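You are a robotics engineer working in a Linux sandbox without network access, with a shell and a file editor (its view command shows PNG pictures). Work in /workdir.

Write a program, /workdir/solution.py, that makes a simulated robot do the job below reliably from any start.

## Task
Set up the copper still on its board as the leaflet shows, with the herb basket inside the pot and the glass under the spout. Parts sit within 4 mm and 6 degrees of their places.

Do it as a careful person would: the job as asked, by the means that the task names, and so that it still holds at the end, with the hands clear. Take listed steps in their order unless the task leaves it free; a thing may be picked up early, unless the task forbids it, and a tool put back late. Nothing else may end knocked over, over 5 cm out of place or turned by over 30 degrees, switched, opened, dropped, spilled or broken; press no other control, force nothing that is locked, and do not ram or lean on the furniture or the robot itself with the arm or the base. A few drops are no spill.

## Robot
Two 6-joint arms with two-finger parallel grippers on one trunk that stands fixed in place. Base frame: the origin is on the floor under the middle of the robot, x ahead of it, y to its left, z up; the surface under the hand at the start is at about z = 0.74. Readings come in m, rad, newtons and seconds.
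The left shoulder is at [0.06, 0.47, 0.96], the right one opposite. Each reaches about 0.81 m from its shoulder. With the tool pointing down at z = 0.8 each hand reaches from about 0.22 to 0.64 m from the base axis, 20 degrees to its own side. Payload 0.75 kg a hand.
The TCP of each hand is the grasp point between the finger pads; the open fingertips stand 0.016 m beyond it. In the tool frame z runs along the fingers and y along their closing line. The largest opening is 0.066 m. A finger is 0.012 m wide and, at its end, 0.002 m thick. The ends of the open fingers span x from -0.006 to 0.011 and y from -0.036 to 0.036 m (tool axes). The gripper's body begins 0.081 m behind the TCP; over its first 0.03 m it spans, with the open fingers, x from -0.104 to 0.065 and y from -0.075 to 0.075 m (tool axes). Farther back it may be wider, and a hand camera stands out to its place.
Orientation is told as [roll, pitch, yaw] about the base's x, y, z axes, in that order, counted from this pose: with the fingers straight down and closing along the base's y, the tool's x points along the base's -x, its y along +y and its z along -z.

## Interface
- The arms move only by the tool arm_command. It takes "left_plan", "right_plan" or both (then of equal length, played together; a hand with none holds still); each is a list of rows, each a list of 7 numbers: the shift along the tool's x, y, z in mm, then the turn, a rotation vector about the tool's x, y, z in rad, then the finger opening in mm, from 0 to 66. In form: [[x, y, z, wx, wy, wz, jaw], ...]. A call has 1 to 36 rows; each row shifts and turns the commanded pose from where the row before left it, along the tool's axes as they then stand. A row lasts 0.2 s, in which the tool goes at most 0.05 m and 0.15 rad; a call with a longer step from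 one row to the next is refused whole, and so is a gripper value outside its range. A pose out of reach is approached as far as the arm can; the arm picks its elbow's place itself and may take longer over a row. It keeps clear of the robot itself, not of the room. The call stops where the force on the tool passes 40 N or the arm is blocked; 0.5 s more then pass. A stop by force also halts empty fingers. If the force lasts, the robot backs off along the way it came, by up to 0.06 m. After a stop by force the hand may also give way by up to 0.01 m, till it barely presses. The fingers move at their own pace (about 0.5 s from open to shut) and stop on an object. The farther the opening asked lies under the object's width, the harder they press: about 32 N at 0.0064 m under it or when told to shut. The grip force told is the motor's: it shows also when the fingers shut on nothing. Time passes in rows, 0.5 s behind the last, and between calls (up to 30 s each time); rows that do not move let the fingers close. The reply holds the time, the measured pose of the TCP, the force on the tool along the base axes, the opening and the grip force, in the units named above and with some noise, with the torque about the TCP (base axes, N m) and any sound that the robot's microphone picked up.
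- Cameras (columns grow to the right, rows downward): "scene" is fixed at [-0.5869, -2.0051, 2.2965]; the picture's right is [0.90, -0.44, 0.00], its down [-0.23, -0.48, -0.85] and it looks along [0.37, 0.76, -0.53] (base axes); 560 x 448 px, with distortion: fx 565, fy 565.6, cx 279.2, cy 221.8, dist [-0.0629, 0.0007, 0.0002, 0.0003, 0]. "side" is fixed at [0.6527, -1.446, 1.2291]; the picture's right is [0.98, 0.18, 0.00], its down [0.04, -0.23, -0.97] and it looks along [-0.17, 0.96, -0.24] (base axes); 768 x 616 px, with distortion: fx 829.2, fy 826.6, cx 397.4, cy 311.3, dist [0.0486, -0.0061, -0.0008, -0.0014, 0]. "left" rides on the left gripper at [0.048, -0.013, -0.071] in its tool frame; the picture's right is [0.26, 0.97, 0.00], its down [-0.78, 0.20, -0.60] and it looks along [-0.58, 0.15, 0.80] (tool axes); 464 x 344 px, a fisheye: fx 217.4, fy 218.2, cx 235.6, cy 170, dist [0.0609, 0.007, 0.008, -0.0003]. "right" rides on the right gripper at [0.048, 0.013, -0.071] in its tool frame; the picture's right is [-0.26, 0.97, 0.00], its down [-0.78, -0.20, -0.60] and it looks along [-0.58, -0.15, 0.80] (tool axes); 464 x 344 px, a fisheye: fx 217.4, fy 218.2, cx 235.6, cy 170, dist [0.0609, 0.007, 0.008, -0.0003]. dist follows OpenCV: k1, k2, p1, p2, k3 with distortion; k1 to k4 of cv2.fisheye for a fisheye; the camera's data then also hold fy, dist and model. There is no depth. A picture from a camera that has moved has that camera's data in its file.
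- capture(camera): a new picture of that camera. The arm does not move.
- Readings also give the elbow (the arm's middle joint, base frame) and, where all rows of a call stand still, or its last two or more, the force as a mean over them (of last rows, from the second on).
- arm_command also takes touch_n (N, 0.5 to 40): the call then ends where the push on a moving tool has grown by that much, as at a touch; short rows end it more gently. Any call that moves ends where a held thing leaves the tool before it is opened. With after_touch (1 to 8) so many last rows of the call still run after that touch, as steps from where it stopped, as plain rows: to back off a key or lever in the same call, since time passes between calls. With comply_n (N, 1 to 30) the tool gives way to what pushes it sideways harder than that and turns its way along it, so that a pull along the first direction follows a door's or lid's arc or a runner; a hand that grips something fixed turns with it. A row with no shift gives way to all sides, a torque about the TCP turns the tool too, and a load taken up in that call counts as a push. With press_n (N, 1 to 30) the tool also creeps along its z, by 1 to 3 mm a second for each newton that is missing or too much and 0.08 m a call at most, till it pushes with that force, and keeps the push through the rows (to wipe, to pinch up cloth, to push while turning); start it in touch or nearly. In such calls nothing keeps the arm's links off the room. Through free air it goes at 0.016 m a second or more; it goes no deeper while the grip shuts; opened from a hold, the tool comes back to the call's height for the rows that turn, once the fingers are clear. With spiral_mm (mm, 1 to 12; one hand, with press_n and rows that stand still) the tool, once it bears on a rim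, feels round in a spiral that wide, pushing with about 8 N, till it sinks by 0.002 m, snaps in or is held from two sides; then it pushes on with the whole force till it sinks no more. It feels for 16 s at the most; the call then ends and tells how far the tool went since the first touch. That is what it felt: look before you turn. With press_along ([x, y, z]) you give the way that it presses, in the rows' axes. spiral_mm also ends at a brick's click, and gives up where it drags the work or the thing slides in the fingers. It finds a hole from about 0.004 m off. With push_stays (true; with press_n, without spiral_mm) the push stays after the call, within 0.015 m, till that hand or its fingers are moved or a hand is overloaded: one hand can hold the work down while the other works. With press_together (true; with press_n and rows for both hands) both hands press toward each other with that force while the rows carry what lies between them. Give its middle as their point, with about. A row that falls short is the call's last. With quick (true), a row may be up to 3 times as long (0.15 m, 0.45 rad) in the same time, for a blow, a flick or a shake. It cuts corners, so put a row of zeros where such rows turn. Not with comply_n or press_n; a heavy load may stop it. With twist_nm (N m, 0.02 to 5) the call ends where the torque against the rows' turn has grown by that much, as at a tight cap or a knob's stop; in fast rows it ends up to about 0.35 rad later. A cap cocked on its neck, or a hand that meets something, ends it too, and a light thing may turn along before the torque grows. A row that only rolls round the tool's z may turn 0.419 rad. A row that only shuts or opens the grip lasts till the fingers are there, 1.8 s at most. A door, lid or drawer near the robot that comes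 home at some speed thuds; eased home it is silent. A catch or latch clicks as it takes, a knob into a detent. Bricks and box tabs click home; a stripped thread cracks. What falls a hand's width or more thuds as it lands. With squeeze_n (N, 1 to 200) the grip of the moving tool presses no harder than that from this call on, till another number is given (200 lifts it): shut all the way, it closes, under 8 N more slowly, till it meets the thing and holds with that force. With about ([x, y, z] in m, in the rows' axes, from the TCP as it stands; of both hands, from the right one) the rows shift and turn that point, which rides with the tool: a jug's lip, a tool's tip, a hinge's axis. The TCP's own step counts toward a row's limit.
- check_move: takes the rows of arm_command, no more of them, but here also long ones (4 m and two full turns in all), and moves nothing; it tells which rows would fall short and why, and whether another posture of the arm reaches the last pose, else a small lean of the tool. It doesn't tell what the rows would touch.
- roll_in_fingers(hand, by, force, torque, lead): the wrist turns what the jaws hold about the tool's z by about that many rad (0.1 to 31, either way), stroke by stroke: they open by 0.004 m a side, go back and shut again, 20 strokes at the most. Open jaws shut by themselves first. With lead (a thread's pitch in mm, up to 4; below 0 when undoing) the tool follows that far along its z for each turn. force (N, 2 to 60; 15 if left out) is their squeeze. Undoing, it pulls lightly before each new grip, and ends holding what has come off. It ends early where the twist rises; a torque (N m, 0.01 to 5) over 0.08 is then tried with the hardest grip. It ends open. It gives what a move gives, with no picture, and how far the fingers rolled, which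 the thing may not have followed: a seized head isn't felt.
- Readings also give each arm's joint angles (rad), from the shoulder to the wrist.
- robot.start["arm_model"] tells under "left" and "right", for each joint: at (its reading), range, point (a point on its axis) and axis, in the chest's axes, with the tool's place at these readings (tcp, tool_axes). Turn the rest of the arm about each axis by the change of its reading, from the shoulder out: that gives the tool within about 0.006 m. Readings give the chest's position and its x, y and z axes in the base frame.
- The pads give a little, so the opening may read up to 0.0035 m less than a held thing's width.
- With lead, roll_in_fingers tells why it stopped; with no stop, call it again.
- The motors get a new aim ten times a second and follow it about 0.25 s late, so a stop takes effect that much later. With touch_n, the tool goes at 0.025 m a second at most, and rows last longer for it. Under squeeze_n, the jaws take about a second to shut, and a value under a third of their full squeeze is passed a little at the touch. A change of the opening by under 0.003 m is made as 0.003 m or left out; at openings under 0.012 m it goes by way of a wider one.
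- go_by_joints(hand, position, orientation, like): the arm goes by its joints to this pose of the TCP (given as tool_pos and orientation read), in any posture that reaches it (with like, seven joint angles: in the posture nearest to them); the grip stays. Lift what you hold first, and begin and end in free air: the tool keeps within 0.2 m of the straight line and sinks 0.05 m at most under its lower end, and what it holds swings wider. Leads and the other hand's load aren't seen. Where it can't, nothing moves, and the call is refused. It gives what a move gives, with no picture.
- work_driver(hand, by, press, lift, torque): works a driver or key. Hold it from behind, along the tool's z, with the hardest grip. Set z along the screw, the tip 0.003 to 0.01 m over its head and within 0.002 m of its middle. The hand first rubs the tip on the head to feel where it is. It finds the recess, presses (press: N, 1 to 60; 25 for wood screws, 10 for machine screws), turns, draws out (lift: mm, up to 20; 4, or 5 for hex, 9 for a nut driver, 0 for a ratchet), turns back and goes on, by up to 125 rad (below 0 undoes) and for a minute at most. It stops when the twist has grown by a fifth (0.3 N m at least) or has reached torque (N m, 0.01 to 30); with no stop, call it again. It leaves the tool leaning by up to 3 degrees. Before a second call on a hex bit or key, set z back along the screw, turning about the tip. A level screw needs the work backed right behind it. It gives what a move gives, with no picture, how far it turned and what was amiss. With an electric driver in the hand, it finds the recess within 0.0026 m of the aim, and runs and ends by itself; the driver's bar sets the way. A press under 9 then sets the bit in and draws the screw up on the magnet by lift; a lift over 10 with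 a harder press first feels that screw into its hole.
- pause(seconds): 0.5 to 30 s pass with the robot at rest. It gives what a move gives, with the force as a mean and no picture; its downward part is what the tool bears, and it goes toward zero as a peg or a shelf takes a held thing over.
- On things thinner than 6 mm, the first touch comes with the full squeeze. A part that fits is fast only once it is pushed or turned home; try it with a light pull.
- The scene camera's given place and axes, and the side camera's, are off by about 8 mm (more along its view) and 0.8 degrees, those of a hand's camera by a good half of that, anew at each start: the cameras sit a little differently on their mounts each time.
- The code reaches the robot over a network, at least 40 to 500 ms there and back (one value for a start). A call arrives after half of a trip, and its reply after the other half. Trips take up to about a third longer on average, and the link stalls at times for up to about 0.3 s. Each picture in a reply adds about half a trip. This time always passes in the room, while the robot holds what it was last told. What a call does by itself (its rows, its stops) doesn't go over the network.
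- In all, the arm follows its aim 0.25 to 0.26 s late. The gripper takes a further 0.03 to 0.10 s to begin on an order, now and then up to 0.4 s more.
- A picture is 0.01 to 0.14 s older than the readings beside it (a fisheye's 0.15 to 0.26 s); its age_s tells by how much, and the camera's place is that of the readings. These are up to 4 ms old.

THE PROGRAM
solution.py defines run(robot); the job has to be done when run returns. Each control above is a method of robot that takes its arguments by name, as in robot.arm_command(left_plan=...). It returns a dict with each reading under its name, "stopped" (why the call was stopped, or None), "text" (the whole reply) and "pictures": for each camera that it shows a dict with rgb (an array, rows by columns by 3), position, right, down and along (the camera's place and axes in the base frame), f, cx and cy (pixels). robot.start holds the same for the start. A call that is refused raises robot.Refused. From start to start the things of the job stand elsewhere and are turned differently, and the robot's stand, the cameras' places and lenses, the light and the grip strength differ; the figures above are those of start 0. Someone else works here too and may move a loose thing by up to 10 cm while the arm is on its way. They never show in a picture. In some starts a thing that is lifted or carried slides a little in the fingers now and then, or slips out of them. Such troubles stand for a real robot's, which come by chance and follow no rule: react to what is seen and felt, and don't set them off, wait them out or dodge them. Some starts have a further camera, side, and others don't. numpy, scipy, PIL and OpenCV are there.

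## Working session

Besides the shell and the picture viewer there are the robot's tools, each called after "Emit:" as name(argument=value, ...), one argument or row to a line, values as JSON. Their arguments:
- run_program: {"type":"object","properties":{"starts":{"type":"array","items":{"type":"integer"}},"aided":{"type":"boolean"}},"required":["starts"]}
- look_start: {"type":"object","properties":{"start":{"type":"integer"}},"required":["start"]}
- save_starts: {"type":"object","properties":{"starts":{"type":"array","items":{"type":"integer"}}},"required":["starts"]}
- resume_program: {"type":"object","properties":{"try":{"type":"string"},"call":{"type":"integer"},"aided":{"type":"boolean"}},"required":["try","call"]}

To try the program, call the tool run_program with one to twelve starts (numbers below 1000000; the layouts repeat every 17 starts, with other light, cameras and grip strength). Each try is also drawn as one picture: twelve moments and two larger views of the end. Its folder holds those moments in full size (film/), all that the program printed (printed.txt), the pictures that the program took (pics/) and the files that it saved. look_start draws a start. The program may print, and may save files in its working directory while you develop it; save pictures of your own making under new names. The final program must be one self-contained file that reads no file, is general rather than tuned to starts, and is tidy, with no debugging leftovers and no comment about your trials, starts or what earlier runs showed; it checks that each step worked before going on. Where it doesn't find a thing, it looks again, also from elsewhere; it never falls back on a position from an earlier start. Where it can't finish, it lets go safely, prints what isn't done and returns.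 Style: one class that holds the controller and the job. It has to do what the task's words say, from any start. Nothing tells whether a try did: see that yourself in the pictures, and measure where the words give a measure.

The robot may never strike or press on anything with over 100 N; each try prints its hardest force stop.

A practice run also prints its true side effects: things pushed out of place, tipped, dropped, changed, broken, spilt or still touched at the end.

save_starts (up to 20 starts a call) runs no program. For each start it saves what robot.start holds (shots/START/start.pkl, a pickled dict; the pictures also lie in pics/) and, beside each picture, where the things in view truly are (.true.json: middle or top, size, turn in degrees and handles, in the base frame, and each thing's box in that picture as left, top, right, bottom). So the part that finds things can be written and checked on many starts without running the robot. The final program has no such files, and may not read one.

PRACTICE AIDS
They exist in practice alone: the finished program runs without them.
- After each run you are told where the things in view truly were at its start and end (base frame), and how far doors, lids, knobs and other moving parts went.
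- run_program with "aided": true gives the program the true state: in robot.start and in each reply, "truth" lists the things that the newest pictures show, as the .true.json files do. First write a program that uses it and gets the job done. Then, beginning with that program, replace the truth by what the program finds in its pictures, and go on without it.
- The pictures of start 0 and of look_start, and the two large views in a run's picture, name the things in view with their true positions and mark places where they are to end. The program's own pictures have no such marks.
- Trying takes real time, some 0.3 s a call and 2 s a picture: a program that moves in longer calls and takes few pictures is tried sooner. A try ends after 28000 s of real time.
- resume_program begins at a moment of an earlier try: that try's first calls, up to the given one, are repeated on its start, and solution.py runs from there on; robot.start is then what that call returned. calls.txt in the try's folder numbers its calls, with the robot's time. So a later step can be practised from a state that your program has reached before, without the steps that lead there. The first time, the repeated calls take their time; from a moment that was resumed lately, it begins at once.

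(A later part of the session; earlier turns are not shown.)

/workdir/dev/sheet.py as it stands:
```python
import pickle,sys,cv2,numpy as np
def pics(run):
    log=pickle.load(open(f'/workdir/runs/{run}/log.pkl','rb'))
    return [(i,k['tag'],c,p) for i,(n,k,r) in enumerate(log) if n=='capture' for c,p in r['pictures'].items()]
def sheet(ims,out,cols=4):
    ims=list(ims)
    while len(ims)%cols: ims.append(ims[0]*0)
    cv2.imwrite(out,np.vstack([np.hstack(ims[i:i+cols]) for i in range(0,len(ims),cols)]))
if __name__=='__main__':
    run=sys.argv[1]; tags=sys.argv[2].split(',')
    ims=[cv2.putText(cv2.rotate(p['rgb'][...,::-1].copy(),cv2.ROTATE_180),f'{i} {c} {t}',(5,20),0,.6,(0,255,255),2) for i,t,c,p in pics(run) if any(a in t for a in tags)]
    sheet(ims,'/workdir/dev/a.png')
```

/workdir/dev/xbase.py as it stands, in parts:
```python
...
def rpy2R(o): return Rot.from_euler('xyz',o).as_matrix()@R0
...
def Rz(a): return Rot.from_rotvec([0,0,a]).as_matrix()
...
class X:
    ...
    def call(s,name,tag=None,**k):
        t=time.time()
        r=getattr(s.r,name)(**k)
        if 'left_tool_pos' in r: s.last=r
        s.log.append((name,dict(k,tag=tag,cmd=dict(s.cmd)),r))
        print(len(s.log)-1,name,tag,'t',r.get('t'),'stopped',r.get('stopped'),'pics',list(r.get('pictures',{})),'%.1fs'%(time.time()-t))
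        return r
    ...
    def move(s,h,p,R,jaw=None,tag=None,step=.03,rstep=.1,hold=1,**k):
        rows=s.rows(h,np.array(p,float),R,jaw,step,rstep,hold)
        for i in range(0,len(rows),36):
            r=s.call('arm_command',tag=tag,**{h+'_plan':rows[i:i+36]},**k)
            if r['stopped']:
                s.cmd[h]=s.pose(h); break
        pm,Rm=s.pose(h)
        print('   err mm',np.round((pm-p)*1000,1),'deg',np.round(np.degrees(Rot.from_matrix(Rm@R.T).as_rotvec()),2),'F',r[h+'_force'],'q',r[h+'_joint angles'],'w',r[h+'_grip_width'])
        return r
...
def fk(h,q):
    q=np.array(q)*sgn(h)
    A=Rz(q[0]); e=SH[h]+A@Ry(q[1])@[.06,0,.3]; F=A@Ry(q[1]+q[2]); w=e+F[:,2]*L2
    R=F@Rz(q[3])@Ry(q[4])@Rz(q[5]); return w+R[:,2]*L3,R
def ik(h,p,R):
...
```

View /workdir/dev/b.png

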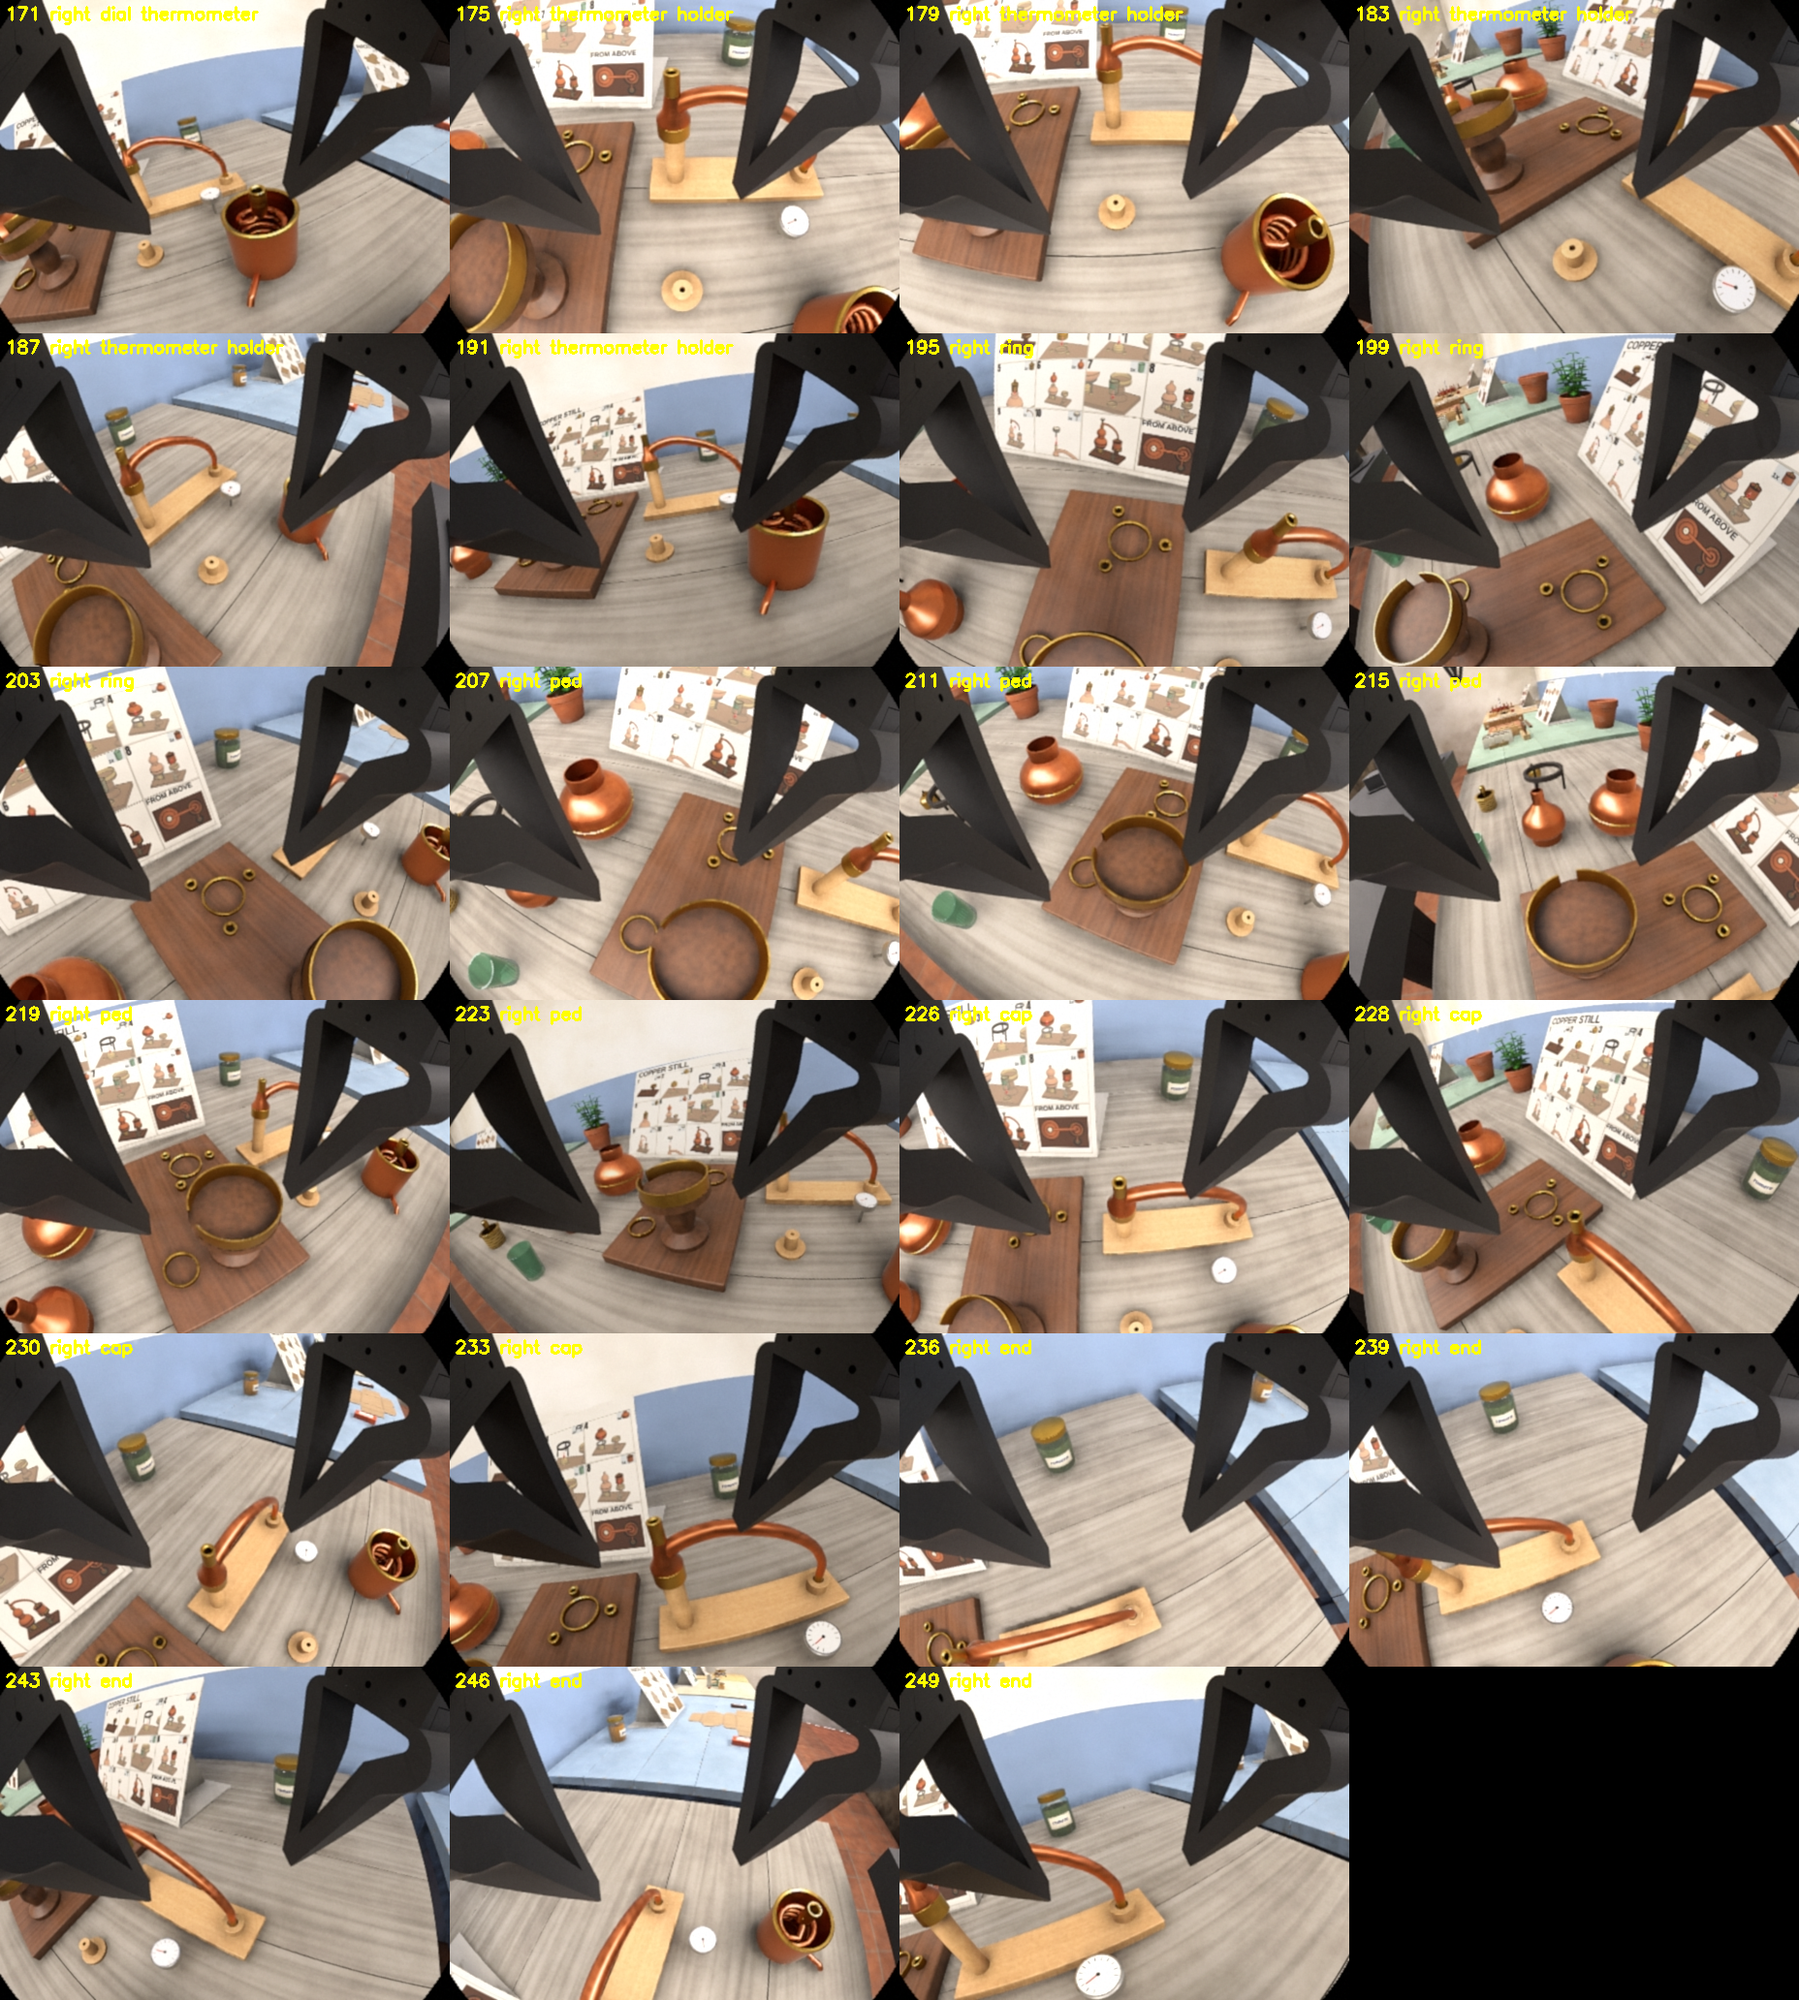

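```bash
cd /workdir; cat > dev/t1.py <<'E'
import sys; sys.path.insert(0,'dev')
from sheet import *
exec(open('dev/xbase.py').read())
def proj(p,X):
    c=(X-p['position'])@np.array([p['right'],p['down'],p['along']]).T
    r=np.hypot(c[...,0],c[...,1])+1e-12; th=np.arctan2(r,c[...,2]); k=p['dist']
    td=th*(1+k[0]*th**2+k[1]*th**4+k[2]*th**6+k[3]*th**8)
    return np.stack([p['f']*td*c[...,0]/r+p['cx'],p['fy']*td*c[...,1]/r+p['cy']],-1)
if __name__=='__main__':
  ims=[]
  for run,c,yaw,ids in [('005_start3',[.494,-.178],177,[114,195,199,215,219,76]),]:
    for i,t,h,p in pics(run):
        if i not in ids: continue
        gx,gy=np.meshgrid(np.arange(-200,200,.667),-np.arange(-130,130,.667))
        X=np.stack([gx,gy,gx*0+18],-1)/1000@Rz(np.radians(yaw)).T+[*c,.74]
        uv=proj(p,X).astype(np.float32)
        im=cv2.remap(p['rgb'][...,::-1],uv[...,0],uv[...,1],cv2.INTER_CUBIC)
        cv2.rectangle(im,(75,60),(525,330),(0,255,0),1); cv2.putText(im,f'{i} {h}',(5,20),0,.6,(0,255,255),2); ims.append(im)
  sheet(ims,'dev/a.png',3)
  log=pickle.load(open('runs/005_start3/log.pkl','rb'))
  np.set_printoptions(linewidth=200,suppress=True,precision=1)
  prev=None
  for i,(n,k,r) in enumerate(log[:67]):
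    if n!='arm_command' or 'left_plan' not in k: continue
    p,R=np.array(r['left_tool_pos']),rpy2R(r['left_orientation']); q=ik('left',p,R); qc=ik('left',*k['cmd']['left'])
    if q is None or qc is None: continue
    J=np.zeros((6,6))
    for j in range(6):
        d=np.zeros(6);d[j]=1e-6; p2,R2=fk('left',q+d); J[:3,j]=(p2-p)/1e-6; J[3:,j]=Rot.from_matrix(R2@R.T).as_rotvec()/1e-6
    tau=J.T@np.r_[r['left_force'],r['left_moment']]
    if prev is not None: print(i,'dq',np.round((qc-prev)*1000).astype(int),'\te',(qc-q)*1000,'\ttau',tau)
    prev=qc
E
python3 dev/t1.py
```

```text
3 dq [   0   45   66   -5 -111    7] 	e [ 1.5 17.9  1.5  3.5 -9.5 -2.3] 	tau [-0.8 -3.2 -2.5 -0.1 -0.6  0. ]
5 dq [  0 -45 -66   5 111  -7] 	e [  1.  -22.7 -20.2   5.6   5.6  -5.6] 	tau [-0.2  5.   2.9 -0.1  0.4 -0. ]
6 dq [-732 -225  265   36  509  -89] 	e [ -1.8   9.4  -0.3 -20.   -0.6   7.4] 	tau [0.  1.8 5.2 0.1 2.7 0.1]
7 dq [   0  139  145    0 -285    0] 	e [  0.7   9.8   5.4 -19.3  -3.7  14.6] 	tau [ 0.5 -2.5 -2.   0.2 -0.1 -0. ]
9 dq [   0 -139 -145    0  285    0] 	e [  2.5 -25.2  -7.8 -18.9   4.3  14.4] 	tau [-0.   3.2  1.5  0.  -0.7  0. ]
10 dq [  43 -214  309    0  -95   43] 	e [ 11.3 -23.4  15.6 -19.4 -11.2  21.8] 	tau [-0.5  0.1 -4.6 -0.1 -2.8  0. ]
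11 dq [   0  189  151    0 -340    0] 	e [ -0.6  14.1  13.2 -18.1 -15.2  17.7] 	tau [-0.3 -1.6 -0.6 -0.2  0.6 -0.1]
13 dq [   0 -189 -151    0  340    0] 	e [  2.2 -17.1 -10.8 -19.8   5.1  13.2] 	tau [ 0.2  2.3  1.6  0.2 -0.4  0.1]
14 dq [ 126   -2   17 -196 -108 1110] 	e [  6.5   2.4  -7.5 -13.5   0.8  13.4] 	tau [-0.5  0.6  0.8 -0.1  0.6 -0. ]
15 dq [   0  178  141  -53 -312   88] 	e [  2.7  14.6   8.5 -23.5  -3.2  17.9] 	tau [-0.4 -2.2 -1.9 -0.2 -0.1  0. ]
17 dq [   0 -178 -141   53  312  -88] 	e [  1.  -16.5  -7.8 -14.7   4.5   8.5] 	tau [ 0.1  3.3  2.1  0.2 -0.4 -0. ]
18 dq [ -289   -14    19   392    -6 -2258] 	e [  2.6  11.4  -8.7 -13.7  -3.1   9.2] 	tau [ 1.1  0.7  4.6 -0.1  2.4 -0.1]
19 dq [   0  181  142   55 -315  -89] 	e [  2.8  15.1   3.1 -17.4 -13.4  15.5] 	tau [ 0.  -2.3 -2.1  0.1 -0.1 -0.1]
21 dq [   0 -181 -142  -55  315   89] 	e [  4.3 -16.7 -15.3 -18.7   0.2  19.4] 	tau [-0.   3.2  2.3 -0.2 -0.2  0. ]
22 dq [ 186 -406  546 -246 -595 1209] 	e [ 17.6  -9.9   4.9 -56.1  -4.6  57.2] 	tau [-0.7  0.  -3.7 -0.1 -1.7  0.1]
25 dq [0 0 0 0 0 0] 	e [  6.9  -4.4 -16.8 -43.4   9.5  39.3] 	tau [-0.9  3.1  3.1 -0.2  0.6  0. ]
26 dq [  184   873 -1276    51   952  -101] 	e [  5.4  16.4  -5.6 -10.2  -2.    0.4] 	tau [-0.4  2.1  5.3 -0.2  3.5  0. ]
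27 dq [   0   73  142    0 -215    0] 	e [  4.9  14.2  -0.2 -13.   -2.3   7.9] 	tau [-0.  -3.  -2.4 -0.1 -0.3  0. ]
29 dq [   0  -73 -142    0  215    0] 	e [  4.3 -29.9  -4.7 -13.4   2.3   6.7] 	tau [-0.2  3.6  1.6 -0.  -0.6  0. ]
30 dq [  40 -258  418    0 -160   40] 	e [  5.3 -24.3  14.2 -12.9 -10.8   7.5] 	tau [-0.4 -0.3 -5.1 -0.1 -3.3 -0. ]
31 dq [   0  119  132    0 -251    0] 	e [  1.3  10.4  12.2 -11.2  -6.4   4.7] 	tau [-0.2 -2.8 -2.2 -0.  -0.1 -0. ]
33 dq [   0 -119 -132    0  251    0] 	e [  1.3 -24.  -14.9 -13.1  15.2   4.9] 	tau [-0.3  3.2  1.9 -0.  -0.4 -0. ]
34 dq [ 117    5    6 -187 -107 1082] 	e [ 2.6 -0.4 -8.8 -7.  -1.3  6.4] 	tau [-0.5  1.9  2.8  0.1  1.5  0. ]
35 dq [   0  110  121  -26 -227   53] 	e [-1.  15.4  8.  -7.5 -5.8  7.9] 	tau [ 0.6 -2.7 -2.2  0.  -0.2  0. ]
37 dq [   0 -110 -121   26  227  -53] 	e [  0.9 -26.3  -4.9  -1.4   9.    1.7] 	tau [ 0.   3.6  2.2  0.2 -0.3 -0. ]
38 dq [ -268   -21    31   374   -12 -2201] 	e [ -0.4  11.8  -6.4 -10.2  -0.2   2.3] 	tau [ 0.9  1.2  4.8 -0.2  2.6 -0. ]
39 dq [   0  113  121   27 -229  -54] 	e [  0.8  18.    1.5 -13.5  -9.7   8.9] 	tau [-0.  -2.5 -2.2  0.1 -0.3 -0. ]
41 dq [   0 -113 -121  -27  229   54] 	e [  1.4 -31.   -8.1 -16.2   8.6  12.5] 	tau [-0.3  3.7  2.4 -0.3 -0.2 -0. ]
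42 dq [ 201 -534  761 -268 -677 1229] 	e [ 12.1  -3.5   1.5 -41.   -7.   46.1] 	tau [-0.6  0.2 -3.7 -0.1 -1.7  0.1]
43 dq [   0  256  132 -309 -382  317] 	e [ -2.   14.8  -1.5 -47.9  11.6  44.5] 	tau [ 0.6 -1.9 -1.9  0.1 -0.5  0.1]
45 dq [   0 -256 -132  309  382 -317] 	e [ 17.3 -11.5 -16.  -39.   20.4  49.2] 	tau [ 0.6  3.1  2.8  0.1  0.5 -0.1]
46 dq [ 142  499 -617   29  117  -43] 	e [  3.8  28.4 -25.3  -1.    4.   -0.5] 	tau [-0.   1.2  4.8 -0.   2.3 -0.1]
47 dq [   0   86   73  -17 -159   19] 	e [ -3.6  23.5  -1.4 -10.3  -5.7   6.4] 	tau [-0.3 -3.1 -2.6 -0.2 -0.6 -0.1]
49 dq [  0 -86 -73  17 159 -19] 	e [ -2.8 -16.1 -20.5  -9.   12.1   8.8] 	tau [ 0.4  4.1  2.8  0.   0.5 -0.1]
50 dq [ -15 -116   59   51  605 -114] 	e [ -2.3 -16.    1.9  -5.4  14.   -0.8] 	tau [-0.1  0.2 -4.6 -0.1 -3.5  0. ]
51 dq [   0  129  126    0 -255    0] 	e [ 0.6 22.7  1.6 -4.4 -2.3  2.7] 	tau [-0.1 -2.1 -2.  -0.1 -0.1 -0. ]
53 dq [   0 -129 -126    0  255    0] 	e [ -0.6 -14.4 -14.   -5.   12.3   0.8] 	tau [-0.1  2.9  1.9 -0.2 -0.4 -0. ]
54 dq [  54 -221  277    0  -56   54] 	e [ 6.8 -3.1 -2.  -5.6  0.2  8.6] 	tau [-0.2 -0.2 -4.4 -0.1 -2.4 -0. ]
55 dq [   0  179  144    0 -323    0] 	e [ 3.3 23.   3.1 -3.2 -1.1  5. ] 	tau [-0.4 -2.1 -2.2 -0.2 -0.1 -0. ]
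57 dq [   0 -179 -144    0  323    0] 	e [  6.3  -4.5 -14.4  -3.5  10.    7.3] 	tau [ 0.1  2.4  1.8  0.1 -0.6  0. ]
58 dq [ 160    9    4 -205  -98 1155] 	e [  3.6  19.8 -10.5  -2.7   2.2   3.1] 	tau [-0.7  0.9  4.3  0.2  2.3  0. ]
59 dq [   0  166  133  -55 -291   87] 	e [ 3.1 25.9 -2.2 -0.5 -2.   3.3] 	tau [-0.1 -2.2 -2.2 -0.2 -0.1  0. ]
61 dq [   0 -166 -133   55  291  -87] 	e [  1.7  -2.3 -27.1   3.3  15.8  -6.6] 	tau [-0.1  2.8  2.2  0.1 -0.3 -0.1]
62 dq [ -370   -19    22   409    -4 -2360] 	e [ -5.7  24.1 -12.   -2.8   2.7  -1. ] 	tau [ 1.2  0.8  4.3  0.   2.1 -0.1]
63 dq [   0  168  134   56 -295  -89] 	e [-2.8 24.1  0.  -7.4 -3.7  6.5] 	tau [ 0.5 -2.4 -2.3  0.3  0.  -0.1]
65 dq [   0 -168 -134  -56  295   89] 	e [  3.9  -5.5 -20.7 -10.6  12.8  11.5] 	tau [-0.5  2.4  1.7 -0.4 -0.5  0. ]
66 dq [ 233 -421  469 -260 -510 1269] 	e [  7.5  -3.6  -1.1 -18.4   8.5  23.5] 	tau [-0.3  0.1 -3.4 -0.  -1.6  0.1]
```

View /workdir/dev/a.png

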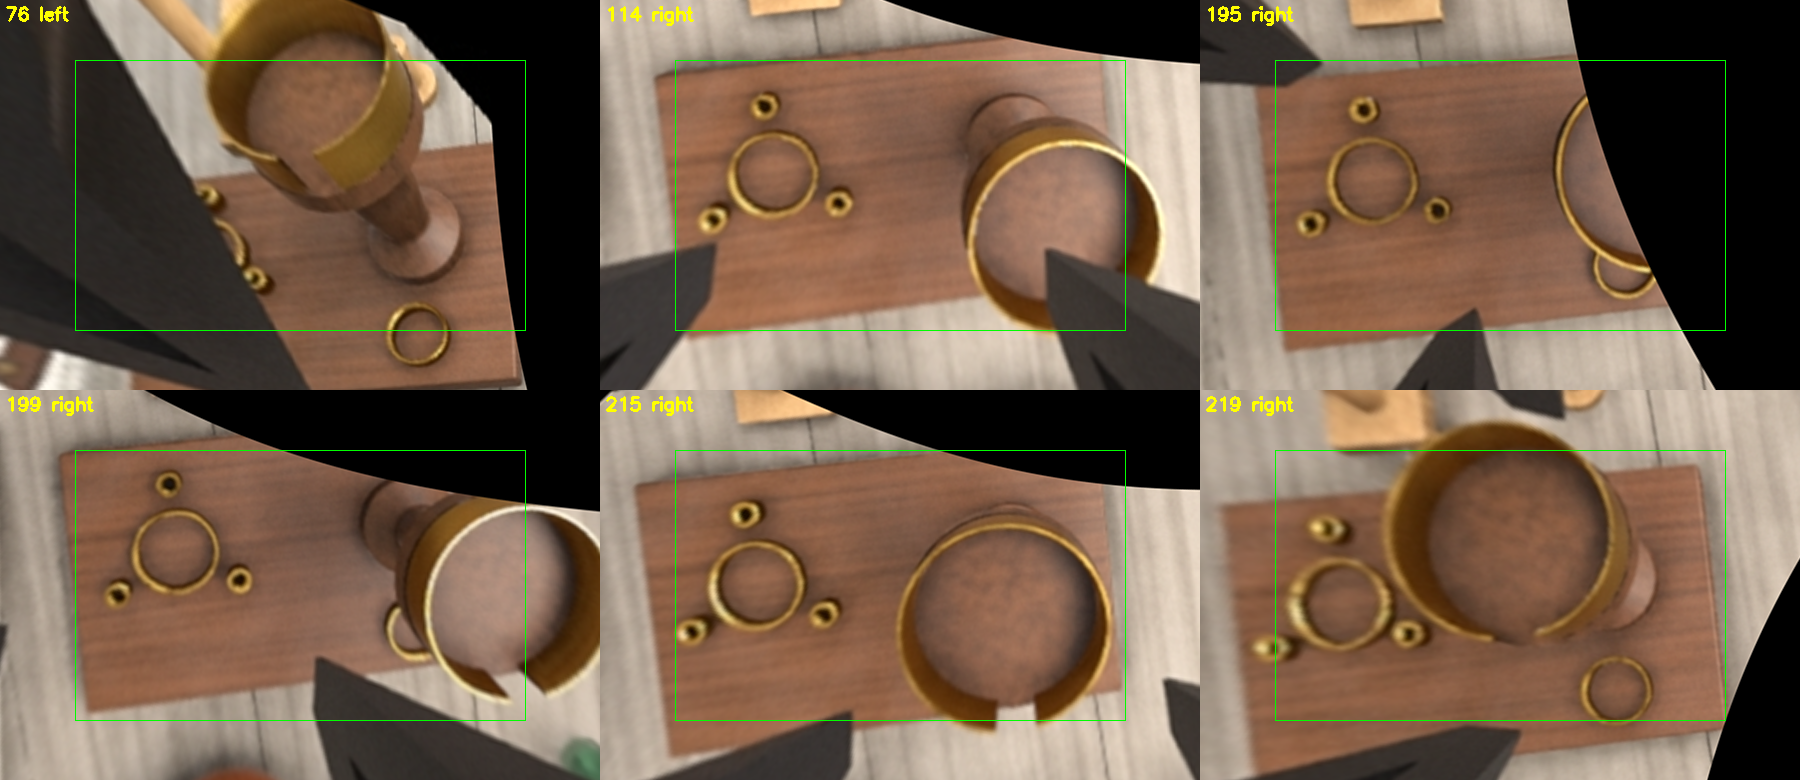

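```bash
cd /workdir; cat > dev/zoom.py <<'E'
import sys; sys.path.insert(0,'dev')
from sheet import *
from t1 import proj
def unproj(p,uv):
    d=(np.array(uv,float)-[p['cx'],p['cy']])/[p['f'],p['fy']]; td=np.linalg.norm(d); th=td;k=p['dist']
    for _ in range(10): th=td/(1+k[0]*th**2+k[1]*th**4+k[2]*th**6+k[3]*th**8)
    return np.r_[np.sin(th)*d/td,np.cos(th)]@np.array([p['right'],p['down'],p['along']])
def zoom(p,uv,half,n=600,rot=True):
    if rot: uv=(463-uv[0],343-uv[1])
    a=unproj(p,uv); r=np.cross(a,[0,0,1]); r/=np.linalg.norm(r); d=np.cross(a,r)
    g=np.linspace(-1,1,n)*half/217; gx,gy=np.meshgrid(g,g)
    X=p['position']+a+gx[...,None]*r+gy[...,None]*d
    uv=proj(p,X).astype(np.float32)
    return cv2.remap(p['rgb'][...,::-1],uv[...,0],uv[...,1],cv2.INTER_LANCZOS4)
if __name__=='__main__':
    P={i:p for i,t,c,p in pics('005_start3')}
    L=[(24,(199,226),42),(68,(197,256),48),(64,(240,256),48),(44,(192,215),62),(48,(203,230),62),(84,(196,250),62),(44,(415,280),42),(233,(215,240),60),(191,(347,220),70)]
    sheet([zoom(P[i],uv,h) for i,uv,h in L],'dev/a.png',3)
    print([(i,t) for i,t,c,p in pics('005_start12')])
E
python3 dev/zoom.py
```

```text
[(4, 'still board'), (8, 'spirit burner'), (12, 'spirit burner'), (16, 'spirit burner'), (20, 'spirit burner'), (24, 'spirit burner'), (28, 'still trivet'), (32, 'still trivet'), (36, 'still trivet'), (40, 'still trivet'), (44, 'copper still pot'), (48, 'copper still pot'), (52, 'copper still pot'), (56, 'copper still pot'), (60, 'copper still pot'), (64, 'herb basket'), (68, 'herb basket'), (72, 'herb basket'), (76, 'herb basket'), (80, 'herb basket'), (84, 'onion shaped still head'), (88, 'ring'), (92, 'ring'), (96, 'ring'), (100, 'ped'), (104, 'still board'), (106, 'still board'), (108, 'still board'), (111,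 'still board'), (115, 'little green glass'), (119, 'little green glass'), (123, 'little green glass'), (127, 'little green glass'), (131, 'little green glass'), (135, 'worm cooler'), (139, 'worm cooler'), (143, 'worm cooler'), (147, 'worm cooler'), (151, 'worm cooler'), (154, 'swan neck pipe'), (157, 'swan neck pipe'), (160, 'swan neck pipe'), (162, 'swan neck pipe'), (165, 'swan neck pipe'), (168, 'ring'), (171, 'ring'), (175, 'ped'), (179, 'ped'), (183, 'ped'), (187, 'ped'), (190, 'cap'), (192, 'cap'), (194, 'cap'), (197, 'cap'), (200, 'end'), (203, 'end'), (207, 'end'), (210, 'end'), (213, 'end')]
```

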